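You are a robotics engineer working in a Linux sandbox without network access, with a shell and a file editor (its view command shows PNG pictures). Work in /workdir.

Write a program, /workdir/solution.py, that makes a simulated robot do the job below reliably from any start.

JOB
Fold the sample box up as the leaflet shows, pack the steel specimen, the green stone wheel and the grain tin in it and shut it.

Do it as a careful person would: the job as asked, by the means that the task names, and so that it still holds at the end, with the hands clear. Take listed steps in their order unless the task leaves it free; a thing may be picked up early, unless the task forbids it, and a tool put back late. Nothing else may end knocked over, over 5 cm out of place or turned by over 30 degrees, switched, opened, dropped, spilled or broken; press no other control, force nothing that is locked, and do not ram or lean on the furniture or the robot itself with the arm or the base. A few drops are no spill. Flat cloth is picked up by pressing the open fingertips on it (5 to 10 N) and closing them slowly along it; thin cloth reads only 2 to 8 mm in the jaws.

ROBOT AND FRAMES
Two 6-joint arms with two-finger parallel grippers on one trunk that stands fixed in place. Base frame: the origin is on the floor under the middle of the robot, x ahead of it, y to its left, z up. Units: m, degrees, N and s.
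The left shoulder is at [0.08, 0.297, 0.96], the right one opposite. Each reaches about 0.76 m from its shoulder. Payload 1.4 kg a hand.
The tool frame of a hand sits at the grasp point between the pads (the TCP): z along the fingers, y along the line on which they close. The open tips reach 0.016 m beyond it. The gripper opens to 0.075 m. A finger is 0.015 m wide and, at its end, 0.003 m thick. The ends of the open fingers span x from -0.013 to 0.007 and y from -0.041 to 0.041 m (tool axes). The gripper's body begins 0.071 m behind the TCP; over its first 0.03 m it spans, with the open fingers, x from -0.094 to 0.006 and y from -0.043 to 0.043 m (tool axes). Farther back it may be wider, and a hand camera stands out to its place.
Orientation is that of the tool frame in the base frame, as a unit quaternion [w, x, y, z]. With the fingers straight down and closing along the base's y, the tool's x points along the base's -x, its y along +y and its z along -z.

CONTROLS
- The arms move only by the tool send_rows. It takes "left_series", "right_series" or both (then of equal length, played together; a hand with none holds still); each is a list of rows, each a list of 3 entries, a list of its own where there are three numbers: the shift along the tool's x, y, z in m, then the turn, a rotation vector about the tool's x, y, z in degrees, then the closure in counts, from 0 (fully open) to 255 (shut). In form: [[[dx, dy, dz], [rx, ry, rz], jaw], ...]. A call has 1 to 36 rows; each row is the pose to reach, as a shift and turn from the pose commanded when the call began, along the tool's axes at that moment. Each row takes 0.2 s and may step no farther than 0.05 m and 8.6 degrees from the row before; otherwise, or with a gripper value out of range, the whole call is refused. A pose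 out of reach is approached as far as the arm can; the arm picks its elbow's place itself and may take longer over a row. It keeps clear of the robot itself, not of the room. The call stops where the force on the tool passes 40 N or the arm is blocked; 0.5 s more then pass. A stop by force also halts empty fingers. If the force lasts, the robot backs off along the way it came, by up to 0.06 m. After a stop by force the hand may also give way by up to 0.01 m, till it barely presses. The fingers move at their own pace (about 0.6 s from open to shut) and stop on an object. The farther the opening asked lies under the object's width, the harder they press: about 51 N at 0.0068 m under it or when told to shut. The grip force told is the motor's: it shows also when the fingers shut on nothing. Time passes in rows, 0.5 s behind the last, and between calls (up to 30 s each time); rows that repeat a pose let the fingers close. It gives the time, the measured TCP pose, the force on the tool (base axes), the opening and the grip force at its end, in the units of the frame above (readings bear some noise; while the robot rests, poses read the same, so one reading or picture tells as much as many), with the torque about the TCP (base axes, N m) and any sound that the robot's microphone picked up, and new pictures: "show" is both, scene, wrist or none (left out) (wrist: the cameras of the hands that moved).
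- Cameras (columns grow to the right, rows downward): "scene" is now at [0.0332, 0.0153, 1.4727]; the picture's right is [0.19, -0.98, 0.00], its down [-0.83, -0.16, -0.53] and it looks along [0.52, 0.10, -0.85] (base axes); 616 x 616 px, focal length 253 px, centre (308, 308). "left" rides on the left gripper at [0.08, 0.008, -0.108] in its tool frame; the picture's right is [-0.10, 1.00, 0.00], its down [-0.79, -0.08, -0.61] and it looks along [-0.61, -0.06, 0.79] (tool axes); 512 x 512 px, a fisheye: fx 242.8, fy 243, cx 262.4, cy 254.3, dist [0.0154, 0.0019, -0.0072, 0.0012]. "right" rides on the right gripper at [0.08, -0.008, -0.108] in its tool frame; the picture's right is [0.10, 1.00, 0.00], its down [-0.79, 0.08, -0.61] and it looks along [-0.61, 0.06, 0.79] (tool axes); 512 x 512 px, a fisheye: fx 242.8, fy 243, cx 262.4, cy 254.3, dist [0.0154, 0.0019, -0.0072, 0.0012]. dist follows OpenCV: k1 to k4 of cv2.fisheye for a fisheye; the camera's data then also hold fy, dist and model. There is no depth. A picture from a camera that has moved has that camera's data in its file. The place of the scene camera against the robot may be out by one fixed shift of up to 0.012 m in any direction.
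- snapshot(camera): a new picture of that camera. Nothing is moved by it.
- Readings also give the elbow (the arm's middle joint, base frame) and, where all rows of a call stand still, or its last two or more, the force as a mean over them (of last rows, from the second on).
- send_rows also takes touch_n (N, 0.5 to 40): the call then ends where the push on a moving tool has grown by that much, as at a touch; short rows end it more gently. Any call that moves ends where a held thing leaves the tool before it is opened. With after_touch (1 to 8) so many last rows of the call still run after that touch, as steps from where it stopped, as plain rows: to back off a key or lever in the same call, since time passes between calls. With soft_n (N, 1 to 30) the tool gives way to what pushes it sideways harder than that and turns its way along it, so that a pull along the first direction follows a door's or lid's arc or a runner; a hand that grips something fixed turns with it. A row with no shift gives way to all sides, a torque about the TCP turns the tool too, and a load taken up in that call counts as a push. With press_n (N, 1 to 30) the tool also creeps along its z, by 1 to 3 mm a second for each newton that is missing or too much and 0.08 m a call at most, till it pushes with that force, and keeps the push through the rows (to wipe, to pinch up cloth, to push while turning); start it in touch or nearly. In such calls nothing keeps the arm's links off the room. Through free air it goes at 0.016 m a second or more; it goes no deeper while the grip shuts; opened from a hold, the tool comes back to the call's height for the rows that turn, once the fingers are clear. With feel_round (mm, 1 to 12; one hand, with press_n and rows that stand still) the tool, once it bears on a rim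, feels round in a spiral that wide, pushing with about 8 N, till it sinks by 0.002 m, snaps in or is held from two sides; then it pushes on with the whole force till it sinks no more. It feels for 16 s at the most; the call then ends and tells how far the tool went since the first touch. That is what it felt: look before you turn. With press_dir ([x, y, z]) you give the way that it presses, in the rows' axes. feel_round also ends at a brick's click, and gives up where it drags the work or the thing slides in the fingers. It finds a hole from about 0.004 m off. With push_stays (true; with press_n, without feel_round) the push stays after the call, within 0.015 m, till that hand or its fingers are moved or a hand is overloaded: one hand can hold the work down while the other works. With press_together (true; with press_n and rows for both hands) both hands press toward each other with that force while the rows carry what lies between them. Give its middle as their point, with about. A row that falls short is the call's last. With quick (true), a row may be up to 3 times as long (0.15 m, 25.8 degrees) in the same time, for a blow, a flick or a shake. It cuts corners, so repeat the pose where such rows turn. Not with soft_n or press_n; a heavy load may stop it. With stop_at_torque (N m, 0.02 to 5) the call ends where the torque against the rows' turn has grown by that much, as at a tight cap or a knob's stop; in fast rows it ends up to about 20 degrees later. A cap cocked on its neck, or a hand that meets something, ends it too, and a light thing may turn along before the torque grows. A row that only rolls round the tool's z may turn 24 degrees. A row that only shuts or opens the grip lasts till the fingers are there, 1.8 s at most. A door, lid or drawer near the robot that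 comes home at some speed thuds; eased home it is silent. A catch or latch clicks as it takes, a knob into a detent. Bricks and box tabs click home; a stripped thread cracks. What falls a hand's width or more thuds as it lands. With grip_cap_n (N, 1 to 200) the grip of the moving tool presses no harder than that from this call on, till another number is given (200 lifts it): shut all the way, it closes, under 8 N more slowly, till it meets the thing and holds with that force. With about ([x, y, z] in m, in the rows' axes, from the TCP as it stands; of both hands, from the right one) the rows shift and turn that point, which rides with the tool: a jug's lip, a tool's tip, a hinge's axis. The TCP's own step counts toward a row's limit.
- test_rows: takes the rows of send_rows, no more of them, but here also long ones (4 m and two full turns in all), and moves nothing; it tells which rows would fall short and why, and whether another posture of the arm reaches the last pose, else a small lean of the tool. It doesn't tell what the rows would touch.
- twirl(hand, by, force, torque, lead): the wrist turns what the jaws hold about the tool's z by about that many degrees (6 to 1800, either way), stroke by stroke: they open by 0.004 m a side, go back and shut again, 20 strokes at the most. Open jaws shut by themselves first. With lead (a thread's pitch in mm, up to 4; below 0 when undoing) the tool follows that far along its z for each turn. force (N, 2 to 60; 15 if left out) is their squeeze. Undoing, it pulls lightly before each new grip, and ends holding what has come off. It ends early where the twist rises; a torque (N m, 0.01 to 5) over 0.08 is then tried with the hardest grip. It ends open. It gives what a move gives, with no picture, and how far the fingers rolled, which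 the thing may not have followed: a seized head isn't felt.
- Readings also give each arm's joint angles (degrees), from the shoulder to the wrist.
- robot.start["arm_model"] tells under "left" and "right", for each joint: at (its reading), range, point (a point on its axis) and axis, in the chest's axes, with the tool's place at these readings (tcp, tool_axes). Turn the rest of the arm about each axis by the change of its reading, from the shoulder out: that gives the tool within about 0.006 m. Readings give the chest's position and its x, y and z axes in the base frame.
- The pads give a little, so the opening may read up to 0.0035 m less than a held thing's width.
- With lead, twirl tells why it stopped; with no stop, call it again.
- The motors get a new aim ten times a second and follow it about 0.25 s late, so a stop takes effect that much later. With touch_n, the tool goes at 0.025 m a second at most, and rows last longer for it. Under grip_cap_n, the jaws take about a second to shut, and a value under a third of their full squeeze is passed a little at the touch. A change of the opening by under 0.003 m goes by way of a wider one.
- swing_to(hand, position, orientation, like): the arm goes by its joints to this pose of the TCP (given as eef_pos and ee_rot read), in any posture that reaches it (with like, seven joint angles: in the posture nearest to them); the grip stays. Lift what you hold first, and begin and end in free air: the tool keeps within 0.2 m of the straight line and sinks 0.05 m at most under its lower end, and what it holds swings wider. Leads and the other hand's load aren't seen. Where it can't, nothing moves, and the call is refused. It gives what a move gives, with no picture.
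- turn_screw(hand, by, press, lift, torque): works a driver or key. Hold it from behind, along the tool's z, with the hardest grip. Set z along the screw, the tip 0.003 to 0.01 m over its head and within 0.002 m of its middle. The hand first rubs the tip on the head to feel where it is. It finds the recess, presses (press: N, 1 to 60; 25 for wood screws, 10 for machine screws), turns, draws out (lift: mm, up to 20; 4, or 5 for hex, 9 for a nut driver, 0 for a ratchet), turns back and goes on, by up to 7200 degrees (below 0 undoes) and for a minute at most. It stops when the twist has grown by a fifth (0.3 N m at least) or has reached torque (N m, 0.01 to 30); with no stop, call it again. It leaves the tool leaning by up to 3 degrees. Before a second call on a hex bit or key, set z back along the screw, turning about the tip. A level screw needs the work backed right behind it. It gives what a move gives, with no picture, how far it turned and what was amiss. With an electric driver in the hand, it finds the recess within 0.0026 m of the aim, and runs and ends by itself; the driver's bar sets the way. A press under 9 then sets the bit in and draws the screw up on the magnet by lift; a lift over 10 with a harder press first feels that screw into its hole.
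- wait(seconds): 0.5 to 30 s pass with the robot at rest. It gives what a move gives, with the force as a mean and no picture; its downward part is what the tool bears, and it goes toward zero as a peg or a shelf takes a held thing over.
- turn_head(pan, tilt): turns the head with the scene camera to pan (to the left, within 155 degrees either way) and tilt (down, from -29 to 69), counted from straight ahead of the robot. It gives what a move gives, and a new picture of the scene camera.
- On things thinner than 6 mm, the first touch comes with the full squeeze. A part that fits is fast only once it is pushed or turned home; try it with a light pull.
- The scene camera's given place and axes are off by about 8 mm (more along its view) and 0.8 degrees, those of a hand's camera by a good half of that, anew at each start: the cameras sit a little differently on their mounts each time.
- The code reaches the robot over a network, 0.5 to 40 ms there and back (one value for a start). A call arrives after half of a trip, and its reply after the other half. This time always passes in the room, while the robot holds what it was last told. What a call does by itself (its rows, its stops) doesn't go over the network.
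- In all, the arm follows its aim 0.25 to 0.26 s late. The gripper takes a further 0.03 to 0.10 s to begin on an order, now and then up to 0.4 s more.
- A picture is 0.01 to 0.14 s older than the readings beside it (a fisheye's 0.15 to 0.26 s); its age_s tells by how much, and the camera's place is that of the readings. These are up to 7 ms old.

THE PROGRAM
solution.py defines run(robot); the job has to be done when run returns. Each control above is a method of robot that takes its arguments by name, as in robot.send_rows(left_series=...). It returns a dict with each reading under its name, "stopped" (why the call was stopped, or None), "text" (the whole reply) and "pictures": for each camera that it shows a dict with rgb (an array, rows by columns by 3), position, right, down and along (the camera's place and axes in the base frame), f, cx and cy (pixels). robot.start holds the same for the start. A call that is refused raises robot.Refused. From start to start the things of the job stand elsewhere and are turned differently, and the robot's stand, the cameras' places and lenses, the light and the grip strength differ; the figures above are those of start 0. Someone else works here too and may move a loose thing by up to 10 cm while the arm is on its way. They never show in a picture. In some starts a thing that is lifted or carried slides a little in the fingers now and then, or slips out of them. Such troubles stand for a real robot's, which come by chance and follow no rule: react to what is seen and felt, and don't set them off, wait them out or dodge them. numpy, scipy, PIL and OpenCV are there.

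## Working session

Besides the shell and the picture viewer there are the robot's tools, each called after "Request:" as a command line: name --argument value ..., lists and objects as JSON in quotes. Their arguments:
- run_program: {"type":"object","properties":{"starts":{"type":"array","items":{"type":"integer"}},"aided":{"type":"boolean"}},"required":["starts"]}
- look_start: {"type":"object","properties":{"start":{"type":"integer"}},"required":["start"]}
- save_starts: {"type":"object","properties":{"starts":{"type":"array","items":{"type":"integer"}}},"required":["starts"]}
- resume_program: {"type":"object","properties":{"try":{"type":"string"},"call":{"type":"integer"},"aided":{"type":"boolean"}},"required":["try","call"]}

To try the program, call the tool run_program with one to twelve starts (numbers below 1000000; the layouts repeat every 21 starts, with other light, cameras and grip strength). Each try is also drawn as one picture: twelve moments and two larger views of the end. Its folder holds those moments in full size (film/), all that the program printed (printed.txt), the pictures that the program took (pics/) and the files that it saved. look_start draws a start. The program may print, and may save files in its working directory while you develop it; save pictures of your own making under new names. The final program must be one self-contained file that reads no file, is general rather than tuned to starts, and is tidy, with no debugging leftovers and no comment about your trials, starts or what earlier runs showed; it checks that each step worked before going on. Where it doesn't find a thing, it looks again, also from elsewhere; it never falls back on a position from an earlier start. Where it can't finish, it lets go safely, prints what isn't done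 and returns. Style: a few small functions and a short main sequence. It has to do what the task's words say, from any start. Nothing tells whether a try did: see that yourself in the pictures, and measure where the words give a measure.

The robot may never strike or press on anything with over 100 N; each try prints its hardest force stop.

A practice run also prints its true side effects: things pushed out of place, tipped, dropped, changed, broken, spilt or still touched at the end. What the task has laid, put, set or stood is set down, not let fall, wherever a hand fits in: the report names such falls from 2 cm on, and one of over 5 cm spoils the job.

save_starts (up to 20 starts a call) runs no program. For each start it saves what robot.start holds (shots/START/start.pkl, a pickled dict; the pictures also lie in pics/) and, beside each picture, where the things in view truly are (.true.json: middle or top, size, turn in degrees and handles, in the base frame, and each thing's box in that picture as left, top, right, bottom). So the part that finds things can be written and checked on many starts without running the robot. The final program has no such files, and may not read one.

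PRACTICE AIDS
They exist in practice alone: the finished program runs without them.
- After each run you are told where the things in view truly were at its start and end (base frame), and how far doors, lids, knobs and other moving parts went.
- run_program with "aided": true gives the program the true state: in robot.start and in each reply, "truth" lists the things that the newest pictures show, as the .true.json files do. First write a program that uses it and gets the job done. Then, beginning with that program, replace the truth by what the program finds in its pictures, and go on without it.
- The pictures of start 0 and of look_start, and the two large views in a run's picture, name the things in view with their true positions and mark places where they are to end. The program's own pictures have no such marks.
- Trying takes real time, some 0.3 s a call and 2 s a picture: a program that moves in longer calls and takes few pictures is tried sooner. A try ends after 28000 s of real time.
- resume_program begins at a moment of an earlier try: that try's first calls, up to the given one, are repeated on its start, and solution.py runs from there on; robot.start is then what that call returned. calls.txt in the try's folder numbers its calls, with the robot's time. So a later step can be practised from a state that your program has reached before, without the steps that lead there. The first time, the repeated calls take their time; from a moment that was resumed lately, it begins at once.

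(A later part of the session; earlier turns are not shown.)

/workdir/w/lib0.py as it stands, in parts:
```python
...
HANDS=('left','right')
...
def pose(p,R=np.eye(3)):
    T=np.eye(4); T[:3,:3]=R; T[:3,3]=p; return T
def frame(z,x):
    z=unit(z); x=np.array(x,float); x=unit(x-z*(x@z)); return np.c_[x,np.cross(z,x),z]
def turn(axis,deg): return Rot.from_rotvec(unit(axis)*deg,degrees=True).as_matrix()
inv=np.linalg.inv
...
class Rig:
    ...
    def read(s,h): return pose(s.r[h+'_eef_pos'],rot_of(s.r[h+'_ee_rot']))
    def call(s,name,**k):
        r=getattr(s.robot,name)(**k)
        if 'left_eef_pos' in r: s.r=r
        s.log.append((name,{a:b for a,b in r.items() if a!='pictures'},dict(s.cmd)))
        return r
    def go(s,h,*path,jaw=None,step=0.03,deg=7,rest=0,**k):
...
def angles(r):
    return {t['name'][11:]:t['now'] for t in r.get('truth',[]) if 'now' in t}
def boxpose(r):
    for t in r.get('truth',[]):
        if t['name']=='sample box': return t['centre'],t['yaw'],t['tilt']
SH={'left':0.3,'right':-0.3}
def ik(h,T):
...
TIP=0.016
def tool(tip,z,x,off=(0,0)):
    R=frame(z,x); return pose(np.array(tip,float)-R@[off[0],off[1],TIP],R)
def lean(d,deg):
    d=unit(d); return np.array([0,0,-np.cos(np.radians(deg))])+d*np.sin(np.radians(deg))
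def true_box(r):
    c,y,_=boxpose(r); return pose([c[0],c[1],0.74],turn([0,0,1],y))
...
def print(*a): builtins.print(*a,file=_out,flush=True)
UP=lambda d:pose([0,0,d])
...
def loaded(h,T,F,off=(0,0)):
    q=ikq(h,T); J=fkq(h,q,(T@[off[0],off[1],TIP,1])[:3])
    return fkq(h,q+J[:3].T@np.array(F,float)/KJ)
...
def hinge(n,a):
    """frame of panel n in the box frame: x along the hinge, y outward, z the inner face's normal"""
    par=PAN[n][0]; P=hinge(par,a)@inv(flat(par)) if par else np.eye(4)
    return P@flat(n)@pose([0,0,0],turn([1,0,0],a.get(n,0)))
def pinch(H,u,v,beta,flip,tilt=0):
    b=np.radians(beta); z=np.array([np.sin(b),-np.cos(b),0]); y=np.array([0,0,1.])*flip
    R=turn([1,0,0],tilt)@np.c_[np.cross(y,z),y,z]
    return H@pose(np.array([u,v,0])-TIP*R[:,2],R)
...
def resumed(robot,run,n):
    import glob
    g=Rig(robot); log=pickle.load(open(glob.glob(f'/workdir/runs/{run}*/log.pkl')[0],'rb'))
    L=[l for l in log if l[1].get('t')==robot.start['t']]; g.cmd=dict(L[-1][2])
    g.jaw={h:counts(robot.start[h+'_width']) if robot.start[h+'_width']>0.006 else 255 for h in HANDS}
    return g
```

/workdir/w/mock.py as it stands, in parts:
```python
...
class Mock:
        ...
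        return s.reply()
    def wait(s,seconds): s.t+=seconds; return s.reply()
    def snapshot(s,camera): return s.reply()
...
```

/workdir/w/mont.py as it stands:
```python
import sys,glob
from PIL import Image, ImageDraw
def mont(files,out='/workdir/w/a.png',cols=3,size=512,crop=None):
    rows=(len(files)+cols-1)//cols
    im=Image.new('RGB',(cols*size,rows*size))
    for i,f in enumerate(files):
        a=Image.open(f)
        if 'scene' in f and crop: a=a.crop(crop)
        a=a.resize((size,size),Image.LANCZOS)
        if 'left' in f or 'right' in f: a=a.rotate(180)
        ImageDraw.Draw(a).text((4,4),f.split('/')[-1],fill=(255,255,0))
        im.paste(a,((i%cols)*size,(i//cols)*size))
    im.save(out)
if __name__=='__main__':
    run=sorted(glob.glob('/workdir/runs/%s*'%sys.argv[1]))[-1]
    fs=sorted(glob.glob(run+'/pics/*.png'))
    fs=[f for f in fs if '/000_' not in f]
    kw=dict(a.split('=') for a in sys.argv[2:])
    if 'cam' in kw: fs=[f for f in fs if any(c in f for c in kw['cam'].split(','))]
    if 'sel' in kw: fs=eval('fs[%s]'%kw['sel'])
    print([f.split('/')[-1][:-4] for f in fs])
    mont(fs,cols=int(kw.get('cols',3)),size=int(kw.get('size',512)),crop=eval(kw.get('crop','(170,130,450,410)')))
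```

```bash
cd /workdir; d=$(ls -d runs/* | tail -1); echo $d; cat $d/out.txt
```

```text
runs/019_start12
lift   t=25.7 [  -1.7 -131.6   26.1] F [-9.7, 3.5] [17.2, 14.2, 10.6] ([0.435, 0.069, 0.741], 0.0, 0) 
lift   t=26.6 [  -5.7 -124.3   32.6] F [-8.3, 3.9] [25.4, 13.4, 9.5] ([0.436, 0.069, 0.741], 1.0, 0) 
back   t=28.9 [ -22.  -197.6    9.3] F [0.1, -0.2] [9.0, 3.5, 1.5] ([0.436, 0.069, 0.741], 1.0, 0) 
shut   t=30.4 [ -21.1 -197.6   12. ] F [0.3, 0.2] [9.0, 3.5, 1.5] ([0.436, 0.069, 0.741], 1.0, 0) 
to70   t=34.3 [-13.5 -88.2  38.1] F [-1.2, -0.2] [68.1, 5.8, 3.1] ([0.437, 0.07, 0.741], 2.0, 0) 
back   t=38.0 [ -25.1 -178.    15.4] F [0.2, -0.4] [31.2, 3.6, 1.6] ([0.437, 0.07, 0.741], 2.0, 0) 
to90   t=41.7 [-13.7 -77.9  41.8] F [-3.4, -0.2] [82.6, 3.8, 1.8] ([0.437, 0.07, 0.741], 2.0, 0) 
back   t=45.4 [ -24.1 -177.6   15.4] F [0.4, -1.3] [39.1, 3.6, 1.6] ([0.437, 0.07, 0.741], 2.0, 0) 
to110  t=49.1 [-12.6 -69.1  38.8] F [-2.9, 0.7] [95.9, 3.6, 1.6] ([0.437, 0.07, 0.741], 2.0, 0) 
back   t=52.7 [ -24.7 -176.5   14.1] F [-0.3, -0.5] [45.4, 3.6, 1.6] ([0.437, 0.07, 0.741], 2.0, 0) 
to135  t=56.6 [-12.7 -63.4  23.9] F [-5.9, 3.0] [112.6, 3.5, 1.5] ([0.437, 0.07, 0.741], 2.0, 0) 
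back   t=60.1 [ -24.2 -177.3   15.8] F [0.3, -0.5] [54.8, 3.6, 1.6] ([0.437, 0.07, 0.741], 2.0, 0) 
wait   t=63.6 [ -24.2 -177.4   15.8] F [0.2, 0.2] [54.8, 3.6, 1.6] ([0.437, 0.07, 0.741], 2.0, 0) 
wait   t=74.2 [ -24.3 -177.6   15.8] F [0.3, -0.1] [54.8, 3.6, 1.6] ([0.437, 0.07, 0.741], 2.0, 0) 
wait   t=94.7 [ -24.6 -176.8   16. ] F [0.8, -0.1] [54.7, 3.6, 1.6] ([0.437, 0.069, 0.741], 2.0, 0) 
```

```bash
cd /workdir; cat runs/019*/calls.txt | tail -8 | tr '\n' ';'; cat > w/e12.py <<'E'
def run(robot):
    g=resumed(robot,'019',0); B=true_box(g.r); RB=B[:3,:3]
    N=('front wall','wall top','inner wall'); A={}
    def ang(): A.update(angles(g.r)); return A
    def st(h,tag,off=(0,0)):
        a=ang(); f=lambda T:(((inv(true_box(g.r))@T)@[off[0],off[1],TIP,1])[:3]*1000).round(1)
        print(f'{tag:6s} t={g.r["t"]:.1f}',f(g.read(h)),'F',g.r[h+'_ft_force'][1:],[a.get(n) for n in N],boxpose(g.r),g.r['stopped'] or '')
    H=B@tool([-0.02,0.03,0.003],lean([0.8,-1,0],35),[-1,0.6,0]); H2=B@tool([-0.02,0.11,0.003],lean([0.8,-1,0],35),[-1,0.6,0])
    g.go('left',H,UP(0.02)@H,UP(0.02)@H2,H2,loaded('left',H2,RB@[0,-2,-10]),step=0.02)
    h='right'; y0=-0.0715
    def W(th,r=0.038,F=3):
        c,s=np.cos(np.radians(th)),np.sin(np.radians(th)); al=max(20,min(54,100-th))
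        Q=turn([0,1,0],-20)@frame(lean([0,1,0],al),[-1,0,0]); return loaded(h,B@tool([0,y0-r*c-0.004*s,r*s-0.004*c+0.002],Q[:,2],Q[:,0]),RB@[0,F*s,F*c])
    def cyc(th,F,hold=0):
        g.go(h,*[W(t,F=0 if t<50 else F if t==th else 3) for t in np.linspace(40,th,9)],step=0.015); st(h,f'to{th}')
        if hold: g.call('wait',seconds=hold); st(h,'held')
        g.go(h,*[W(t,F=0) for t in np.linspace(th,35,9)],step=0.02,show='scene' if th==180 and F>8 else 'none'); st(h,'back')
    cyc(115,3); cyc(115,3); cyc(115,3,10); cyc(140,4); cyc(160,5); cyc(180,6); cyc(180,14,2); cyc(180,14)
    g.call('wait',seconds=20); st(h,'wait')
    pickle.dump(g.log,open('log.pkl','wb'))
E
cat w/lib0.py w/e12.py > solution.py
```

```text
25 45.4 s send_rows;26 49.1 s send_rows;27 52.7 s send_rows;28 56.6 s send_rows;29 60.1 s send_rows;30 63.6 s wait;31 74.2 s wait;32 94.7 s wait;
```

Request:
resume_program --try "019_start12" --call 29 --aided true

```text
start 12: the program ran to its end; ended at 150 s after 20 calls; force stops 0; side effects: sample box back is still touched; picture: runs/020_start12/film.png
truly, at the start (base frame, m): sample box middle [0.43, 0.06, 0.741], turned -4.0 degrees; steel specimen middle [0.324, -0.35, 0.75], turned -97.0 degrees; sample box inside top [0.43, 0.062, 0.743], turned -4.0 degrees; green stone wheel middle [0.525, -0.265, 0.749], turned 171.0 degrees; grain tin middle [0.44, 0.485, 0.749], turned 126.0 degrees; sample box left front ear middle [0.317, -0.029, 0.741], turned to -0.0 degrees (shut 90.0, open 0.0); sample box inner wall middle [0.418, -0.089, 0.741], turned to 0.0 degrees (shut 90.0, open 0.0); sample box wall top middle [0.42, -0.063, 0.741], turned to -0.0 degrees (shut 90.0, open 0.0); sample box front wall middle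 [0.422, -0.035, 0.741], turned to -0.0 degrees (shut 90.0, open 0.0); sample box left side middle [0.324, 0.068, 0.741], turned to -0.0 degrees (shut 90.0, open 0.0); sample box right front ear middle [0.528, -0.045, 0.741], turned to -0.0 degrees (shut 90.0, open 0.0); sample box left lid wing middle [0.349, 0.256, 0.741], turned to 0.0 degrees (shut 90.0, open 0.0); sample box lid flap middle [0.45, 0.332, 0.741], turned to 0.0 degrees (shut 90.0, open 0.0); sample box left back ear middle [0.331, 0.163, 0.741], turned to 0.0 degrees (shut 90.0, open 0.0); sample box right side middle [0.535, 0.052, 0.741], turned to -0.0 degrees (shut 90.0, open 0.0); sample box lid middle [0.443, 0.246, 0.741], turned to 0.0 degrees (shut 90.0, open 0.0)
truly, at the end (base frame, m): sample box middle [0.438, 0.069, 0.742], turned 2.0 degrees; steel specimen middle [0.324, -0.35, 0.75], turned -97.0 degrees; sample box inside top [0.438, 0.071, 0.743], turned 2.0 degrees; green stone wheel middle [0.525, -0.265, 0.749], turned 171.0 degrees; grain tin middle [0.44, 0.485, 0.749], turned 126.0 degrees; sample box back wall middle [0.435, 0.165, 0.741], turned to -0.1 degrees (shut 90.0, open 0.0); sample box front wall middle [0.441, -0.005, 0.766], turned to 84.1 degrees (shut 90.0, open 0.0); sample box wall top middle [0.441, -0.008, 0.793], turned to 3.4 degrees (shut 90.0, open 0.0); sample box inner wall middle [0.441, -0.008, 0.82], turned to 1.4 degrees (shut 90.0, open 0.0); sample box lid middle [0.433, 0.255, 0.742], turned to 0.3 degrees (shut 90.0, open 0.0); sample box left back ear middle [0.33, 0.161, 0.742], turned to 1.3 degrees (shut 90.0, open 0.0); sample box left lid wing middle [0.337, 0.255, 0.742], turned to 0.0 degrees (shut 90.0, open 0.0); sample box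 left front ear middle [0.336, -0.032, 0.742], turned to 0.0 degrees (shut 90.0, open 0.0); sample box right front ear middle [0.547, -0.025, 0.742], turned to 0.1 degrees (shut 90.0, open 0.0); sample box right back ear middle [0.541, 0.167, 0.742], turned to 1.3 degrees (shut 90.0, open 0.0); sample box left side middle [0.333, 0.066, 0.741], turned to 0.0 degrees (shut 90.0, open 0.0)
truly, parts that move: sample box left front ear turns from 90 (shut) to 0 (open) degrees: -0 at the start, -0 to -0 on the way, 0 at the end; sample box inner wall turns from 90 (shut) to 0 (open) degrees: 0 at the start, 0 to 10.6 on the way, 1.4 at the end; sample box wall top turns from 90 (shut) to 0 (open) degrees: -0 at the start, -0 to 14.2 on the way, 3.4 at the end; sample box front wall turns from 90 (shut) to 0 (open) degrees: -0 at the start, -0 to 142.2 on the way, 84.1 at the end; sample box left side turns from 90 (shut) to 0 (open) degrees: -0 at the start, -0 to 0.2 on the way, 0 at the end; sample box right front ear turns from 90 (shut) to 0 (open) degrees: -0 at the start, -0 to 0.1 on the way, 0.1 at the end; sample box left lid wing turns from 90 (shut) to 0 (open) degrees: 0 at the start, 0 to 0 on the way, 0 at the end; sample box lid flap turns from 90 (shut) to 0 (open) degrees: 0 at the start, 0 to 0 on the way, 0 at the end
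```

```bash
cd /workdir; d=$(ls -d runs/* | tail -1); echo $d; cat $d/out.txt
```

```text
runs/020_start12
to115  t=67.0 [ -1.7 -60.8  36.7] F [-3.4, 1.5] [108.2, 3.6, 1.6] ([0.438, 0.069, 0.743], 2.0, 1) 
back   t=69.9 [   0.2 -102.9   23.4] F [1.1, 1.2] [56.0, 3.6, 1.6] ([0.438, 0.069, 0.741], 2.0, 0) 
to115  t=72.8 [ -1.3 -60.9  37.2] F [-4.6, 0.3] [108.1, 3.6, 1.6] ([0.438, 0.069, 0.743], 2.0, 1) 
back   t=75.7 [   0.2 -103.5   22.4] F [-0.2, -0.1] [56.8, 3.6, 1.6] ([0.438, 0.069, 0.742], 2.0, 0) 
to115  t=78.6 [ -1.1 -60.5  37.6] F [-3.0, 1.1] [108.6, 3.6, 1.6] ([0.438, 0.069, 0.743], 2.0, 1) 
held   t=89.2 [ -1.3 -59.9  37.8] F [-2.6, 0.8] [109.4, 3.6, 1.5] ([0.438, 0.069, 0.742], 2.0, 1) 
back   t=92.1 [   0.9 -103.5   23.2] F [0.1, 0.4] [61.8, 3.6, 1.5] ([0.438, 0.069, 0.742], 2.0, 0) 
to140  t=95.0 [ -2.1 -45.7  28.9] F [-3.0, 1.4] [135.9, 3.5, 1.5] ([0.438, 0.069, 0.741], 2.0, 0) 
back   t=97.7 [  -0.4 -104.2   22.6] F [-0.6, 0.1] [68.1, 3.5, 1.5] ([0.438, 0.069, 0.741], 2.0, 0) 
to160  t=101.2 [ -2.4 -40.1  28.5] F [-5.4, 8.9] [140.8, 3.5, 1.5] ([0.438, 0.069, 0.741], 2.0, 0) 
back   t=104.3 [  -1.1 -103.1   22.4] F [0.4, -0.4] [74.9, 3.5, 1.5] ([0.438, 0.069, 0.742], 2.0, 0) 
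to180  t=107.9 [ -1.1 -39.5  28. ] F [-5.4, 16.7] [141.6, 3.5, 1.5] ([0.438, 0.069, 0.741], 2.0, 0) 
back   t=111.2 [  -1.6 -104.1   22. ] F [0.1, 0.1] [79.5, 3.5, 1.5] ([0.438, 0.069, 0.742], 2.0, 0) 
to180  t=115.3 [ -1.2 -38.8  27. ] F [-6.6, 24.7] [142.2, 3.5, 1.5] ([0.438, 0.069, 0.741], 2.0, 0) 
held   t=117.8 [ -1.3 -38.8  27. ] F [-5.4, 23.7] [142.2, 3.5, 1.5] ([0.438, 0.069, 0.741], 2.0, 0) 
back   t=121.7 [   0.2 -104.    23.1] F [-0.3, 0.1] [83.7, 3.4, 1.4] ([0.438, 0.069, 0.742], 2.0, 0) 
to180  t=125.8 [ -1.3 -38.2  27.2] F [-6.7, 25.3] [142.2, 3.4, 1.4] ([0.438, 0.069, 0.741], 2.0, 0) 
back   t=129.8 [  -0.3 -103.2   22. ] F [0.0, 0.5] [84.1, 3.4, 1.4] ([0.438, 0.069, 0.742], 2.0, 0) 
wait   t=150.3 [  -0.5 -103.6   21.6] F [1.2, -0.2] [84.1, 3.4, 1.4] ([0.438, 0.069, 0.742], 2.0, 0) 
```

```bash
cd /workdir; cat > w/plan.py <<'E'
import sys; sys.path.insert(0,'/workdir/w')
from lib0 import *
import builtins; print=builtins.print
def handballs(w):
    S=[[-0.044,0,z,0.033] for z in (-0.185,-0.155,-0.125)]
    S+=[[x,y,-0.086,0.021] for x in (-0.078,-0.044,-0.01) for y in (-0.028,0,0.028)]
    for s in (-1,1): S+=[[-0.01,s*(w/2+0.007),-0.03,0.013],[-0.008,s*(w/2+0.01),-0.058,0.016],[-0.045,s*(w/2+0.004),-0.05,0.012]]
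    S+=[[*(np.array([-0.02,0,-0.16])*(1-s)+s*np.array([0.088,0,-0.118])),0.009] for s in (0.55,0.8)]+[[0.088,0,-0.118,0.022]]
    return np.array(S)
HB=handballs(0.01)
def score(h,Ts,leaf=9,why=False):
    """margin in degrees / mm over poses Ts (n,4,4)"""
    x,z=Ts[:,:3,0],Ts[:,:3,2]; o=np.array([0.06,SH[h],0.96]); W=Ts[:,:3,3]-0.1663*z-0.044*x-o
    a=np.arctan2(W[:,1],W[:,0]); er=np.c_[np.cos(a),np.sin(a),0*a]; et=np.c_[-er[:,1],er[:,0],0*a]; ez=np.array([0,0,1.])
    dot=lambda p,q:(p*q).sum(-1)
    psi=np.degrees(np.arcsin(np.clip(dot(z,et),-1,1))); phi=np.arctan2(-z[:,2],dot(z,er))
    r=dot(W,er)-0.074*np.cos(phi)-0.02; hg=W[:,2]+0.074*np.sin(phi); d=np.hypot(r,hg); L1,L2=0.264,0.2522
    bend=np.arccos(np.clip((d*d-L1*L1-L2*L2)/(2*L1*L2),-1,1))
    q2=np.arctan2(r,hg)-np.arctan2(L2*np.sin(bend),L1+L2*np.cos(bend)); q3=np.degrees(bend)+13.76; q4=np.degrees(phi-q2)+90-q3
    xr=-np.sin(phi)[:,None]*er-np.cos(phi)[:,None]*ez; roll=np.degrees(np.arctan2(dot(np.cross(xr,x),z),dot(xr,x)))
    P=Ts[:,None,:3,3]+np.einsum('nij,kj->nki',Ts[:,:3,:3],HB[:,:3]); R=HB[:,3]
    J4=o+er*(r+0.02)[:,None]+hg[:,None]*ez; P=np.concatenate([P,J4[:,None]],1); R=np.r_[R,0.05]
    plate=np.hypot(np.maximum(P[...,0]-0.155,0),np.maximum(P[...,2]-0.895,0))-R
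    m={'q4':88-abs(q4),'psi':88-abs(psi),'roll':118-abs(roll),'far':(0.5162-d)*1000,'q3':172-q3,'table':(P[...,2]-R-0.74)*1000+10,'plate':plate*1000,'leaf':(leaf+0.3*(P[...,2]-0.74)-P[...,0]-R)*1000}
    m={k:v.min() for k,v in m.items()}; k=min(m,key=m.get)
    return (m[k],k) if why else m[k]
def boxat(x,y,psi): return pose([x,y,0.74],turn([0,0,1],psi-90))
def best_fold(B,n,hands=HANDS,th=(40,65,90,115,142),v=0.018,us=(0,),a={},betas=range(-50,51,10)):
    out=(-999,)
    Hs=[B@hinge(n,{**a,n:t}) for t in th]
    for h in hands:
        for b in betas:
            for f in (1,-1):
                for u in us:
                    P=pinch(np.eye(4),u,v,b,f); s,k=score(h,np.array([H@P for H in Hs]),why=True)
                    if s>out[0]: out=(s,h[0],b,f,u,k)
    return out
if __name__=='__main__':
    for x in (0.33,0.42):
      for y in (-0.08,0.0,0.08):
        for psi in (30,45,60,75,90,105,120,135,150):
            B=boxat(x,y,psi); s=''
            for n in ('right side','left side','right lid wing','left lid wing','lid flap'):
                for h in HANDS:
                    o=best_fold(B,n,(h,)); s+=f'{o[0]:4.0f}' if o[0]>0 else '   .'
                s+=' |'
            o=best_fold(B,'inner wall',('right',),th=(36,50,75)); s+=f'{o[0]:4.0f} |'
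            up={'right side':85,'left side':85}
            for n in ('right front ear','left front ear','right back ear','left back ear'):
                o=best_fold(B,n,th=(0,45,90,140),v=0.035,a=up,betas=[(1 if n in('right front ear','left back ear') else -1)*b for b in (70,80,90,100,110)]); s+=f'{o[0]:4.0f}{o[1]}'
            print(f'{x:.2f} {y:5.2f} {psi:3d}',s)
E
echo "x y psi  Rside(l r) Lside(l r) Rwing Lwing flap inner ears"; python3 w/plan.py
```

```text
x y psi  Rside(l r) Lside(l r) Rwing Lwing flap inner ears
0.33 -0.08  30    .  29 |   .   . |   .  28 |   .  26 |   1   . | -22 |  -3r -14r -17r  52l
0.33 -0.08  45    .  29 |   .   . |   .  26 |   .  28 |  26   . | -18 |  15r -18r -33r  39l
0.33 -0.08  60    .   5 |   .   . |   .  12 |   .   6 |  29   . |   7 |  26r -21l   1l  25l
0.33 -0.08  75    .   . |   .   . |   .  12 |   .   . |  29   . |  24 |  34r  -9l  21l  11r
0.33 -0.08  90    .   . |   .   . |   .   . |   .   . |  24   . |  27 |  43r  13r  23l  28r
0.33 -0.08 105    9   . |   .   . |   .   . |   .   . |   .   . |  27 |  35r  27r  15l  -9r
0.33 -0.08 120   18   . |   .   . |   .   . |   .   . |   .   . |  27 |  28r  38r  14r -18l
0.33 -0.08 135   29   . |   .   . |   .   . |   .   . |   .   . |  26 |  16r  44r  25r -18l
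0.33 -0.08 150   28   . |   .   . |   .   . |   .   . |   .   . |  15 |   6r  43r  25r -14l
0.33  0.00  30    .  29 |   .   . |   .  26 |   0  12 |   .   . | -22 |  17l -14r   1l  49l
0.33  0.00  45    .  29 |   .   . |   .  26 |   .  16 |  26   . | -18 |   7l -18r  12l  50l
0.33  0.00  60    .  11 |   .   . |   .  12 |   .   . |  28   . |   7 |  17r -18r  23l  39l
0.33  0.00  75    .   1 |   .   . |   .   . |   .   . |  29   . |  24 |  23r  -9l  36l  25l
0.33  0.00  90    .   . |   .   . |   .   . |   .   . |  29   . |  27 |  33r  11l  33l  11r
0.33  0.00 105    1   . |   .   . |   .   . |   .   . |   5   . |  27 |  36r  25r  23l  -9r
0.33  0.00 120   11   . |   .   . |   .   . |   .   . |   .   . |  27 |  23r  39r  17l -18l
0.33  0.00 135   29   . |   .   . |   .   . |   .   . |   .   . |  26 |  12r  50r   7r -18l
0.33  0.00 150   29   . |   .   . |   .   . |   .   . |   .   . |  24 |   1r  49r  17r -14l
0.33  0.08  30    .  28 |   .   . |   .  12 |  11   . |   .   . | -22 |  25l -14r   6l  43l
0.33  0.08  45    .  29 |   .   . |   .  12 |   .   . |   7   . | -18 |  25l -18r  16l  44l
0.33  0.08  60    .  18 |   .   . |   .   . |   .   . |  24   . |   7 |  14l -18r  28l  38l
0.33  0.08  75    .   9 |   .   . |   .   . |   .   . |  29   . |  24 |  15r  -9l  35l  27l
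0.33  0.08  90    .   . |   .   . |   .   . |   .   . |  29   . |  27 |  23r  28l  43l  13l
0.33  0.08 105    .   . |   .   . |   .   . |   .   . |  14   . |  27 |  21r  11l  34l  -9r
0.33  0.08 120    5   . |   .   . |   .   . |   .   . |   .   . |  27 |   1r  25r  26l -21r
0.33  0.08 135   29   . |   .   . |   .   . |   .   . |   .   . |  27 | -33l  39r  15l -18l
0.33  0.08 150   29   . |   .   . |   .   . |   .   . |   .   . |  24 | -17l  52r  -3l -14l
0.42 -0.08  30    .  29 |   .  29 |   .  15 |   .  12 |   .   . |   4 |  -1r  27l -31r  46l
0.42 -0.08  45    .  28 |   .  29 |   .  11 |   .  26 |  12   . |  19 |  13r  43l -39r  41l
0.42 -0.08  60    .   9 |   .   6 |   .   . |   .  25 |  28   . |  26 |  24r  42l -27r  28l
0.42 -0.08  75    .   . |   .   . |   .   . |   .   4 |  29   . |  27 |  31r  25l -21r  16r
0.42 -0.08  90    .   . |   .   . |   .   . |   .   . |  28   . |  27 |  32r  24r -24r  32r
0.42 -0.08 105    .   . |   .   . |   .   . |   .   . |   7   . |  27 |  16r  37r  -4l  44r
0.42 -0.08 120   12   . |   0   . |   7   . |   .   . |   .   . |  26 |  -4r  50r   6l  49r
0.42 -0.08 135   28   . |  14   . |  13   . |   .   . |   .   . |  24 | -18r  47r  14r  31r
0.42 -0.08 150   28   . |   6   . |   .   . |   .   . |   .   . | -13 | -23r  35r  29r  17r
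0.42  0.00  30    .  29 |   .  26 |   .  12 |   .   . |   .   . |   4 | -13l  26l -26r  41l
0.42  0.00  45    .  28 |   .  29 |   .   . |   .  12 |   1   . |  19 |   4r  39l -39r  51l
0.42  0.00  60    .  12 |   .   0 |   .   . |   .  12 |  26   . |  25 |  14r  53l -36l  38l
0.42  0.00  75    .   . |   .   . |   .   . |   .   9 |  29   . |  27 |  22r  35l  -1l  25l
0.42  0.00  90    .   . |   .   . |   .   . |   .   . |  29   . |  27 |  20r  19l  20l  19r
0.42  0.00 105    .   . |   .   . |   .   . |   .   . |  24   . |  27 |  -1r  25r  22l  35r
0.42  0.00 120   12   . |   0   . |   .   . |   .   . |   .   . |  27 | -36r  38r  14l  53r
0.42  0.00 135   28   . |  29   . |  13   . |   .   . |   .   . |  24 | -39l  51r   4l  39r
0.42  0.00 150   29   . |  26   . |   7   . |   .   . |   .   . |   8 | -26l  41r -13r  26r
0.42  0.08  30    .  28 |   .   6 |   .   . |  12   . |   .   . |   4 |  29l  17l -23l  35l
0.42  0.08  45    .  28 |   .  14 |   .   . |   .   . |   .   . |  19 |  14l  31l -18l  47l
0.42  0.08  60    .  12 |   .   0 |   .   . |   .   . |  21   . |  26 |   6r  49l  -4l  50l
0.42  0.08  75    .   . |   .   . |   .   . |   .   . |  28   . |  27 |  -4r  44l  16l  37l
0.42  0.08  90    .   . |   .   . |   .   . |   .   . |  29   . |  27 | -24l  32l  32l  24l
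0.42  0.08 105    .   . |   .   . |   .   . |   .   . |  29   . |  27 | -21l  16l  31l  25r
0.42  0.08 120    9   . |   6   . |   .   . |   .   . |   0   . |  27 | -27l  28r  24l  42r
0.42  0.08 135   28   . |  29   . |  10   . |   .   . |   .   . |  24 | -39l  41r  13l  43r
0.42  0.08 150   29   . |  29   . |   6   . |   .   . |   .   . |  11 | -31l  46r  -1l  27r
```

```bash
cd /workdir; cat > w/p2.py <<'E'
from plan import *
# right arm, hinge straight ahead of its base; delta = heading of the panel's outward direction
def H(rho,dl,th,az=20):
    v=np.array([np.cos(np.radians(dl+az)),np.sin(np.radians(dl+az)),0]); 
    return pose([0.06+rho*np.cos(np.radians(az)),-0.3+rho*np.sin(np.radians(az)),0.7415],np.c_[np.cross(v,[0,0,1]),v,[0,0,1]])@pose([0,0,0],turn([1,0,0],th))
for ths in ((40,),(50,),(40,70,100),(40,90,142),(55,90,142),(80,110,142)):
  print(ths,'delta 0..180 step 15')
  for rho in (0.28,0.34,0.40,0.46,0.52,0.58):
    s=''
    for dl in range(0,181,15):
        o=max((score('right',np.array([H(rho,dl,t)@pinch(np.eye(4),0,0.018,b,f) for t in ths])),b) for b in range(-55,56,5) for f in (1,-1))
        s+=f'{o[0]:4.0f}/{o[1]:<3d}' if o[0]>0 else '    .   '
    print(rho,s)
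E
cd w; python3 p2.py
```

```text
(40,) delta 0..180 step 15
0.28     .      3/35   12/30   25/40   26/20   28/10   27/-5   28/-15  20/-20  14/-25  10/-30   2/-35  12/30 
0.34     .       .      5/35   22/45   30/30   31/20   31/10   31/10   31/10   31/5    29/-10  19/-25  19/25 
0.4     .       .       .     16/45   29/35   31/20   31/10   31/10   31/10   31/10   31/5    29/-10  26/15 
0.46     .       .       .     12/50   28/40   30/25   31/15   31/10   31/10   31/10   31/10   31/10   31/5  
0.52     .       .       .       .     15/45   29/35   30/25   31/10   31/10   31/10   31/10   31/10   31/5  
0.58     .       .       .       .      4/55   22/45   29/35   31/20   31/10   31/10   31/10   31/10   30/0  
(50,) delta 0..180 step 15
0.28    6/10   15/35   24/45   33/30   34/15   36/5    36/-5   34/-15  35/-20  32/-25  30/-25  16/-35  21/30 
0.34     .      5/40   18/50   35/40   39/30   41/15   41/10   41/10   40/5    40/0    38/-10  35/-20  27/25 
0.4     .       .      9/50   28/45   39/30   40/20   41/10   41/10   41/10   41/10   40/0    38/-10  35/20 
0.46     .       .       .     25/45   37/35   40/25   41/15   41/10   41/10   41/10   41/10   41/10   38/10 
0.52     .       .       .      7/55   28/45   38/35   40/25   41/15   41/10   41/10   41/10   41/10   37/15 
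0.58     .       .       .       .     10/50   28/45   38/35   40/25   41/15   41/10   41/10   41/10   37/15 
(40, 70, 100) delta 0..180 step 15
0.28     .      3/35   12/30   15/25   21/15   28/10   27/-5   28/-15  20/-20  14/-25  10/-30   2/-35  12/30 
0.34     .       .      5/35   22/45   29/30   31/20   31/10   31/10   31/10   31/5    29/-10  19/-25  19/25 
0.4     .       .       .     16/45   29/35   31/20   31/10   31/10   31/10   31/10   31/5    25/0    26/15 
0.46     .       .       .     12/50   28/40   30/25   31/15   31/10   31/10   31/15   31/20   26/40   14/-5 
0.52     .       .       .       .     15/45   29/35   30/25   31/20   30/25   30/30   28/40     .       .   
0.58     .       .       .       .      4/55   22/45   29/35   29/35   28/40   22/45     .       .       .   
(40, 90, 142) delta 0..180 step 15
0.28     .       .       .      3/5    17/10   28/10   25/-5   12/-5    1/-5     .       .       .       .   
0.34     .       .       .      5/25   22/25   29/15   29/10   29/20   14/20     .       .       .       .   
0.4     .       .       .      4/40   26/35   29/20   29/10   29/20   26/35    4/40     .       .       .   
0.46     .       .       .      7/50   26/40   28/25   29/15   28/25   26/40    5/50     .       .       .   
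0.52     .       .       .       .     15/45   27/35   28/25   27/35   12/50     .       .       .       .   
0.58     .       .       .       .      4/55   21/45   27/35   21/45    4/55     .       .       .       .   
(55, 90, 142) delta 0..180 step 15
0.28   10/-30   8/-20  10/-10  16/-5   29/5    29/10   28/0    17/5    14/15    8/20     .      1/35     .   
0.34     .       .     10/15   20/15   29/15   29/10   29/10   29/20   21/25   10/35    2/55     .       .   
0.4     .       .      7/35   21/30   29/20   29/10   29/10   29/20   27/35   12/45     .       .       .   
0.46     .       .      4/55   18/40   28/30   29/20   29/15   28/25   26/40    5/50     .       .       .   
0.52     .       .       .     12/50   26/40   28/30   28/25   27/35   12/50     .       .       .       .   
0.58     .       .       .       .     12/50   26/40   27/35   21/45    4/55     .       .       .       .   
(80, 110, 142) delta 0..180 step 15
0.28   10/-30  16/-25  22/-20  27/-10  29/5    29/10   29/10   29/15   23/20   16/30   10/30    1/35     .   
0.34   16/-20  24/-15  28/-5   29/5    29/10   29/10   29/10   29/20   28/30   21/45    2/55     .       .   
0.4   25/-15  25/-5   29/5    29/10   29/10   29/10   29/10   29/20   27/35   12/45     .       .       .   
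0.46   14/5    26/40   29/20   29/15   29/10   29/10   29/15   28/25   26/40    5/50     .       .       .   
0.52     .       .     26/40   28/30   28/25   29/20   28/25   27/35   12/50     .       .       .       .   
0.58     .       .       .     21/45   26/40   27/30   27/35   21/45    4/55     .       .       .       .   
```

```bash
cd /workdir; cat > w/e13.py <<'E'
def run(robot):
    g=Rig(robot); B=true_box(g.r)
    def test(h,T):
        D=inv(g.cmd[h])@T
        r=robot.test_rows(**{h+'_series':[[D[:3,3].tolist(),Rot.from_matrix(D[:3,:3]).as_rotvec(degrees=True).tolist(),255]]})
        return r['text'][:170].replace('\n',' ')
    g.go('right',pose([0.3,-0.42,1.0],g.cmd['right'][:3,:3]))
    h='left'
    for z,x in (((-0.3,-0.6,-0.75),(0.2,1,0)),((-0.45,-0.75,-0.5),(0.3,0.3,-1))):
        T=tool([0.30,0.22,0.80],z,x); print(ik(h,T)[:2])
        if ik(h,T)[0]>3: g.go(h,T,show='wrist')
    for el in (40,55):
        z=np.array([np.cos(np.radians(el))*np.cos(np.radians(20)),-np.sin(np.radians(20)),-np.sin(np.radians(el))*np.cos(np.radians(20))]); y=np.array([np.sin(np.radians(el)),0,np.cos(np.radians(el))])
        x=np.cross(y,z); x=x*np.sign(x[1])
        g.go(h,tool([0.40,0.0,0.80],z,x),jaw=255)
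        for X in (0.34,0.32,0.30,0.28,0.26,0.24,0.22):
            T=tool([X,0.0,0.755],z,x); print(el,X,ik(h,T)[0].round(),ik(h,T)[2][3].round(3),test(h,T))
    T=B@tool([0,0.03,0.003],lean([0.6,-0.8,0],0),[-0.6,1,0])
    g.go(h,UP(0.08)@T,UP(0.015)@T,jaw=0,show='scene')
    for F,d,a in ((3,[-0.05,0,0],0),(3,[0,0,0],25),(6,[0.05,0,0],0),(6,[0,0,0],-25)):
        g.go(h,T,loaded(h,T,[0,0,-F]),step=0.02); b0=boxpose(g.r); p0=g.read(h)[:3,3]
        T=pose(T[:3,3]+d,turn([0,0,1],a)@T[:3,:3])
        g.go(h,loaded(h,T,[0,0,-F]),step=0.012,deg=5); print(F,d,a,b0,boxpose(g.r),g.read(h)[:3,3]-p0,g.r[h+'_ft_force'])
    g.go(h,T,UP(0.08)@T)
E
cat w/lib0.py w/e13.py > solution.py; python3 - <<'E'
s=open('/workdir/w/mock.py').read()
if 'def test_rows' not in s:
    s=s.replace("    def wait(","    def test_rows(s,**k): return {'text':''}\n    def wait(")
    open('/workdir/w/mock.py','w').write(s)
E
python3 w/mock.py 12; cat /tmp/out.txt | head -20
```

```text
call 1 right margin (np.float64(7.267557857272649), 9, array([-23. ,   8.2,  91.3,  80.7,   0.2, -23.2]))
call 2 left margin (np.float64(7.093628447323084), 0, array([32.1,  2.9, 96.4, 80.9, -2.5, 38.1]))
mock time 23.599999999999998 calls 14
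(np.float64(15.512795814109936), array([ -1.1,  25. , 120.2,  55.9, -37. , 102.5]))
(np.float64(-35.29319628698687), array([  7.3,  40.1, 110.2,  77. , -43. , 153.3]))
40 0.34 37.0 [0.197 0.021 0.875] 
40 0.32 35.0 [0.177 0.021 0.875] 
40 0.3 33.0 [0.157 0.021 0.875] 
40 0.28 32.0 [0.137 0.021 0.875] 
40 0.26 32.0 [0.117 0.021 0.875] 
40 0.24 32.0 [0.097 0.021 0.875] 
40 0.22 32.0 [0.077 0.021 0.875] 
55 0.34 43.0 [0.233 0.021 0.908] 
55 0.32 40.0 [0.213 0.021 0.908] 
55 0.3 38.0 [0.193 0.021 0.908] 
55 0.28 37.0 [0.173 0.021 0.908] 
55 0.26 35.0 [0.153 0.021 0.908] 
55 0.24 34.0 [0.133 0.021 0.908] 
55 0.22 34.0 [0.113 0.021 0.908] 
3 [-0.05, 0, 0] 0 ([0.43, 0.06, 0.741], -4.0, 0) ([0.43, 0.06, 0.741], -4.0, 0) [-0.0495  0.      0.0015] [0.0, -0.1, -0.5]
3 [0, 0, 0] 25 ([0.43, 0.06, 0.741], -4.0, 0) ([0.43, 0.06, 0.741], -4.0, 0) [0.0008 0.0004 0.    ] [0.0, -0.1, -0.5]
6 [0.05, 0, 0] 0 ([0.43, 0.06, 0.741], -4.0, 0) ([0.43, 0.06, 0.741], -4.0, 0) [ 0.049  -0.     -0.0029] [0.0, -0.1, -0.5]
6 [0, 0, 0] -25 ([0.43, 0.06, 0.741], -4.0, 0) ([0.43, 0.06, 0.741], -4.0, 0) [-0.0016 -0.0007 -0.    ] [0.0, -0.1, -0.5]
```

Request:
run_program --starts '[12]' --aided true

```text
start 12: the program ran to its end; ended at 24 s after 28 calls; force stops 0; side effects: none; picture: runs/021_start12/film.png
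truly, at the start (base frame, m): sample box middle [0.43, 0.06, 0.741], turned -4.0 degrees; steel specimen middle [0.324, -0.35, 0.75], turned -97.0 degrees; sample box inside top [0.43, 0.062, 0.743], turned -4.0 degrees; green stone wheel middle [0.525, -0.265, 0.749], turned 171.0 degrees; grain tin middle [0.44, 0.485, 0.749], turned 126.0 degrees; sample box left front ear middle [0.317, -0.029, 0.741], turned to -0.0 degrees (shut 90.0, open 0.0); sample box inner wall middle [0.418, -0.089, 0.741], turned to 0.0 degrees (shut 90.0, open 0.0); sample box wall top middle [0.42, -0.063, 0.741], turned to -0.0 degrees (shut 90.0, open 0.0); sample box front wall middle [0.422, -0.035, 0.741], turned to -0.0 degrees (shut 90.0, open 0.0); sample box left side middle [0.324, 0.068, 0.741], turned to -0.0 degrees (shut 90.0, open 0.0); sample box right front ear middle [0.528, -0.045, 0.741], turned to -0.0 degrees (shut 90.0, open 0.0); sample box left lid wing middle [0.349, 0.256, 0.741], turned to 0.0 degrees (shut 90.0, open 0.0); sample box lid flap middle [0.45, 0.332, 0.741], turned to 0.0 degrees (shut 90.0, open 0.0); sample box left back ear middle [0.331, 0.163, 0.741], turned to 0.0 degrees (shut 90.0, open 0.0); sample box right side middle [0.535, 0.052, 0.741], turned to -0.0 degrees (shut 90.0, open 0.0); sample box lid middle [0.443, 0.246, 0.741], turned to 0.0 degrees (shut 90.0, open 0.0)
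truly, at the end (base frame, m): sample box middle [0.43, 0.054, 0.741], turned -6.0 degrees; steel specimen middle [0.324, -0.35, 0.75], turned -97.0 degrees; sample box inside top [0.43, 0.056, 0.743], turned -6.0 degrees; green stone wheel middle [0.525, -0.265, 0.749], turned 171.0 degrees; grain tin middle [0.44, 0.485, 0.749], turned 126.0 degrees; sample box back wall middle [0.44, 0.15, 0.741], turned to 0.0 degrees (shut 90.0, open 0.0); sample box right side middle [0.535, 0.043, 0.742], turned to 0.1 degrees (shut 90.0, open 0.0); sample box left side middle [0.325, 0.065, 0.742], turned to 0.1 degrees (shut 90.0, open 0.0); sample box right back ear middle [0.545, 0.138, 0.742], turned to 0.1 degrees (shut 90.0, open 0.0); sample box left back ear middle [0.335, 0.16, 0.742], turned to 0.1 degrees (shut 90.0, open 0.0); sample box front wall middle [0.42, -0.041, 0.741], turned to -0.0 degrees (shut 90.0, open 0.0); sample box lid middle [0.45, 0.24, 0.741], turned to -0.0 degrees (shut 90.0, open 0.0); sample box wall top middle [0.417, -0.068, 0.741], turned to 0.0 degrees (shut 90.0, open 0.0); sample box right front ear middle [0.525, -0.054, 0.742], turned to 0.0 degrees (shut 90.0, open 0.0); sample box left front ear middle [0.315, -0.031, 0.742], turned to 0.1 degrees (shut 90.0, open 0.0); sample box right lid wing middle [0.545, 0.232, 0.742], turned to 0.0 degrees (shut 90.0, open 0.0)
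truly, parts that move: sample box left front ear turns from 90 (shut) to 0 (open) degrees: -0 at the start, -0 to 0.1 on the way, 0.1 at the end; sample box inner wall turns from 90 (shut) to 0 (open) degrees: 0 at the start, 0 to 0 on the way, -0 at the end; sample box wall top turns from 90 (shut) to 0 (open) degrees: -0 at the start, -0 to -0 on the way, 0 at the end; sample box front wall turns from 90 (shut) to 0 (open) degrees: -0 at the start, -0 to -0 on the way, -0 at the end; sample box left side turns from 90 (shut) to 0 (open) degrees: -0 at the start, -0 to 0.1 on the way, 0.1 at the end; sample box right front ear turns from 90 (shut) to 0 (open) degrees: -0 at the start, -0 to -0 on the way, 0 at the end; sample box left lid wing turns from 90 (shut) to 0 (open) degrees: 0 at the start, 0 to 0 on the way, 0 at the end; sample box lid flap turns from 90 (shut) to 0 (open) degrees: 0 at the start, 0 to 0 on the way, 0 at the end
```

```bash
cd /workdir; d=$(ls -d runs/* | tail -1); echo $d; cut -c1-230 $d/out.txt; python3 w/mont.py $(basename $d) cols=2 size=512
```

```text
runs/021_start12
(np.float64(15.512795814109936), array([ -1.1,  25. , 120.2,  55.9, -37. , 102.5]))
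(np.float64(-35.29319628698687), array([  7.3,  40.1, 110.2,  77. , -43. , 153.3]))
40 0.34 37.0 [0.197 0.021 0.875] every row is in reach
40 0.32 35.0 [0.177 0.021 0.875] left hand would fall short: row 1 (row 1: the arm would meet the robot's body; short by 0.007 m and 0.0 degrees; no clear posture reaches the last pose from here; it does
40 0.3 33.0 [0.157 0.021 0.875] left hand would fall short: row 1 (row 1: the arm would meet the robot's body; short by 0.023 m and 0.0 degrees; no clear posture reaches the last pose from here; it does
40 0.28 32.0 [0.137 0.021 0.875] left hand would fall short: row 1 (row 1: the arm would meet the robot's body; short by 0.038 m and 0.0 degrees; no clear posture reaches the last pose from here; it does
40 0.26 32.0 [0.117 0.021 0.875] left hand would fall short: row 1 (row 1: the arm would meet the robot's body; short by 0.054 m and 0.0 degrees; no clear posture reaches the last pose from here)
40 0.24 32.0 [0.097 0.021 0.875] left hand would fall short: row 1 (row 1: the arm would meet the robot's body; short by 0.072 m and 0.0 degrees; no clear posture reaches the last pose from here)
40 0.22 32.0 [0.077 0.021 0.875] left hand would fall short: row 1 (row 1: the arm would meet the robot's body; short by 0.089 m and 0.0 degrees; no clear posture reaches the last pose from here)
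55 0.34 43.0 [0.233 0.021 0.908] every row is in reach
55 0.32 40.0 [0.213 0.021 0.908] every row is in reach
55 0.3 38.0 [0.193 0.021 0.908] every row is in reach
55 0.28 37.0 [0.173 0.021 0.908] every row is in reach
55 0.26 35.0 [0.153 0.021 0.908] left hand would fall short: row 1 (row 1: the arm would meet the robot's body; short by 0.011 m and 0.0 degrees; no clear posture reaches the last pose from here; it does
55 0.24 34.0 [0.133 0.021 0.908] left hand would fall short: row 1 (row 1: the arm would meet the robot's body; short by 0.031 m and 0.0 degrees; no clear posture reaches the last pose from here; it does
55 0.22 34.0 [0.113 0.021 0.908] left hand would fall short: row 1 (row 1: the arm would meet the robot's body; short by 0.052 m and 0.0 degrees; no clear posture reaches the last pose from here)
3 [-0.05, 0, 0] 0 ([0.43, 0.06, 0.741], -4.0, 0) ([0.403, 0.059, 0.741], -6.0, 0) [-0.0369 -0.0033  0.0017] [4.0, -1.9, 4.1]
3 [0, 0, 0] 25 ([0.401, 0.059, 0.741], -6.0, 0) ([0.4, 0.057, 0.741], -6.0, 0) [-0.0107  0.008   0.0001] [-1.0, 1.4, 1.8]
6 [0.05, 0, 0] 0 ([0.4, 0.057, 0.741], -5.0, 0) ([0.421, 0.057, 0.741], -6.0, 0) [ 0.0333  0.0003 -0.0006] [-4.9, 0.8, 6.8]
6 [0, 0, 0] -25 ([0.424, 0.056, 0.741], -6.0, 0) ([0.428, 0.055, 0.741], -6.0, 0) [-0.0019  0.009   0.0003] [-0.7, 0.2, 6.6]
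['002_left', '020_scene']
```

View /workdir/w/a.png

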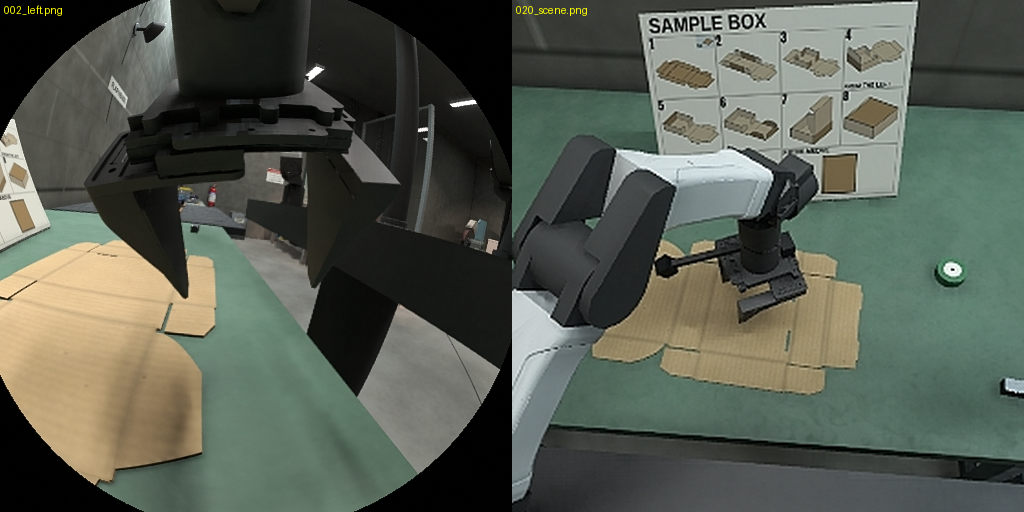

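```bash
cd /workdir; cat > w/p3.py <<'E'
from plan import *
def spheres(h,Ts):
    x,z=Ts[:,:3,0],Ts[:,:3,2]; o=np.array([0.06,SH[h],0.96]); W=Ts[:,:3,3]-0.1663*z-0.044*x-o
    a=np.arctan2(W[:,1],W[:,0]); er=np.c_[np.cos(a),np.sin(a),0*a]; ez=np.array([0,0,1.]); dot=lambda p,q:(p*q).sum(-1)
    phi=np.arctan2(-z[:,2],dot(z,er)); r=dot(W,er)-0.074*np.cos(phi)-0.02; hg=W[:,2]+0.074*np.sin(phi); d=np.hypot(r,hg); L1,L2=0.264,0.2522
    bend=np.arccos(np.clip((d*d-L1*L1-L2*L2)/(2*L1*L2),-1,1)); q2=np.arctan2(r,hg)-np.arctan2(L2*np.sin(bend),L1+L2*np.cos(bend))
    El=o+er*(0.02+L1*np.sin(q2))[:,None]+(L1*np.cos(q2))[:,None]*ez; J4=o+er*(r+0.02)[:,None]+hg[:,None]*ez
    up=np.sin(phi)[:,None]*er+np.cos(phi)[:,None]*ez
    P=Ts[:,None,:3,3]+np.einsum('nij,kj->nki',Ts[:,:3,:3],HB[:,:3])
    X=np.stack([J4,(J4*2+El)/3,(J4+El*2)/3,El,o+W+0.045*up,o+W+0.075*up],1)
    return np.concatenate([P,X],1),np.r_[HB[:,3],0.052,0.045,0.045,0.055,0.036,0.036]
def apart(TA,TB,ha='right',hb='left'):
    P,R=spheres(ha,TA); Q,S=spheres(hb,TB)
    return ((np.linalg.norm(P[:,None,:,None]-Q[None,:,None,:],axis=-1)-R[:,None]-S).min())*1000
def leafgap(h,Ts,leaf):
    P,R=spheres(h,Ts); return (np.where(P[...,2]-R>1.01,1,leaf+0.3*(P[...,2]-0.74)-P[...,0]-R)).min()*1000
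def outline(a):
    pts=[]
    for n,L,w in (('right side',.048,.068),('left side',.048,.068),('right front ear',.058,.022),('left front ear',.058,.022),('inner wall',.047,.077),('lid flap',.04,.07),('right lid wing',.036,.055),('left lid wing',.036,.055),('right back ear',.054,.022),('left back ear',.054,.022)):
        for s in (-1,1): pts.append(hinge(n,a)@[s*w,L,0,1])
    return np.array(pts)
def search(n,a,GA,th=(40,70,105,142),v=0.018,us=(0,),betas=range(-50,51,10),leaf=0.53,hb='left',xs=np.arange(0.32,0.461,0.02),ys=np.arange(-0.24,0.121,0.04),ps=range(60,146,10),lift=0.02,top=4):
    res=[]; O=np.vstack([outline({**a,n:0}),outline({**a,n:90})]); Hs=np.array([hinge(n,{**a,n:t}) for t in th]); Hs=np.concatenate([(UP(lift)@Hs[0])[None],Hs])
    PB=[((b,f,u),pinch(np.eye(4),u,v,b,f)) for b in betas for f in (1,-1) for u in us]
    for x in xs:
      for y in ys:
        for p in ps:
            B=boxat(x,y,p); TA=np.array([B@GA,UP(0.04)@B@GA]); sa=min(score('right',TA),leafgap('right',TA,leaf)+15,(leaf-(O@B.T)[:,0].max())*1000+15)
            if sa<8: continue
            best=(-99,)
            for k,P in PB:
                T=B@Hs@P; s=score(hb,T)
                if s<max(best[0],5): continue
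                s2=min(s,leafgap(hb,T,leaf)+15,apart(TA[:1],T))
                if s2>best[0]: best=(s2,k,round(s),round(apart(TA[:1],T)))
            if best[0]>0: res.append((round(min(sa,best[0])),round(x,3),round(y,3),p,round(sa),best[1:]))
    res.sort(key=lambda r:-r[0]); return res[:top]
def ear_betas(n): return [(1 if n in('right front ear','left back ear') else -1)*b for b in (70,80,90,100,110)]
if __name__=='__main__':
    a={'wall top':19,'inner wall':19}
    for bA in (-15,-30):
        GA=pinch(hinge('inner wall',a),0,0.015,bA,1); print('beta A',bA)
        for n,aa in (('right side',a),('left side',{**a,'right side':85})):
            print(n); [print('  ',r) for r in search(n,aa,GA,top=3)]
        aa={**a,'right side':85,'left side':85}
        for n in ('right front ear','left front ear','right back ear','left back ear'):
            print(n); [print('  ',r) for r in search(n,aa,GA,th=(0,45,90,142),v=0.035,betas=ear_betas(n),lift=0.03,top=2,xs=np.arange(0.32,0.45,0.03),ps=range(60,146,15))]
E
cd w; time python3 p3.py | sed 's/np.float64//g'
```

```text
beta A -15
right side
   (11, (0.34), (-0.2), 110, 15, ((50, -1, 0), 12, 164))
   (5, (0.34), (-0.16), 110, 23, ((50, -1, 0), 12, 164))
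left side
right front ear
left front ear
   (26, (0.38), (0.12), 90, 29, ((-100, 1, 0), 26, 30))
   (22, (0.41), (0.08), 90, 22, ((-100, 1, 0), 24, 30))
right back ear
   (29, (0.32), (0.04), 105, 29, ((-100, -1, 0), 29, 164))
   (29, (0.32), (0.08), 105, 29, ((-90, -1, 0), 32, 145))
left back ear
   (25, (0.38), (0.12), 90, 29, ((70, -1, 0), 25, 84))
   (23, (0.38), (0.08), 90, 29, ((70, -1, 0), 23, 82))
beta A -30
right side
   (17, (0.34), (-0.2), 120, 20, ((40, -1, 0), 17, 143))
   (12, (0.32), (-0.16), 130, 12, ((30, -1, 0), 23, 121))
   (12, (0.32), (0.0), 130, 15, ((30, -1, 0), 12, 121))
left side
right front ear
left front ear
   (22, (0.41), (0.12), 90, 22, ((-110, 1, 0), 23, 36))
   (21, (0.38), (0.08), 90, 25, ((-100, 1, 0), 21, 21))
right back ear
   (28, (0.32), (0.04), 105, 28, ((-100, -1, 0), 29, 168))
   (28, (0.32), (0.08), 105, 28, ((-90, -1, 0), 32, 148))
left back ear
   (25, (0.38), (0.12), 90, 28, ((70, -1, 0), 25, 82))
   (23, (0.38), (0.08), 90, 25, ((70, -1, 0), 23, 82))
real	0m4.991s
user	0m5.045s
sys	0m0.054s
```

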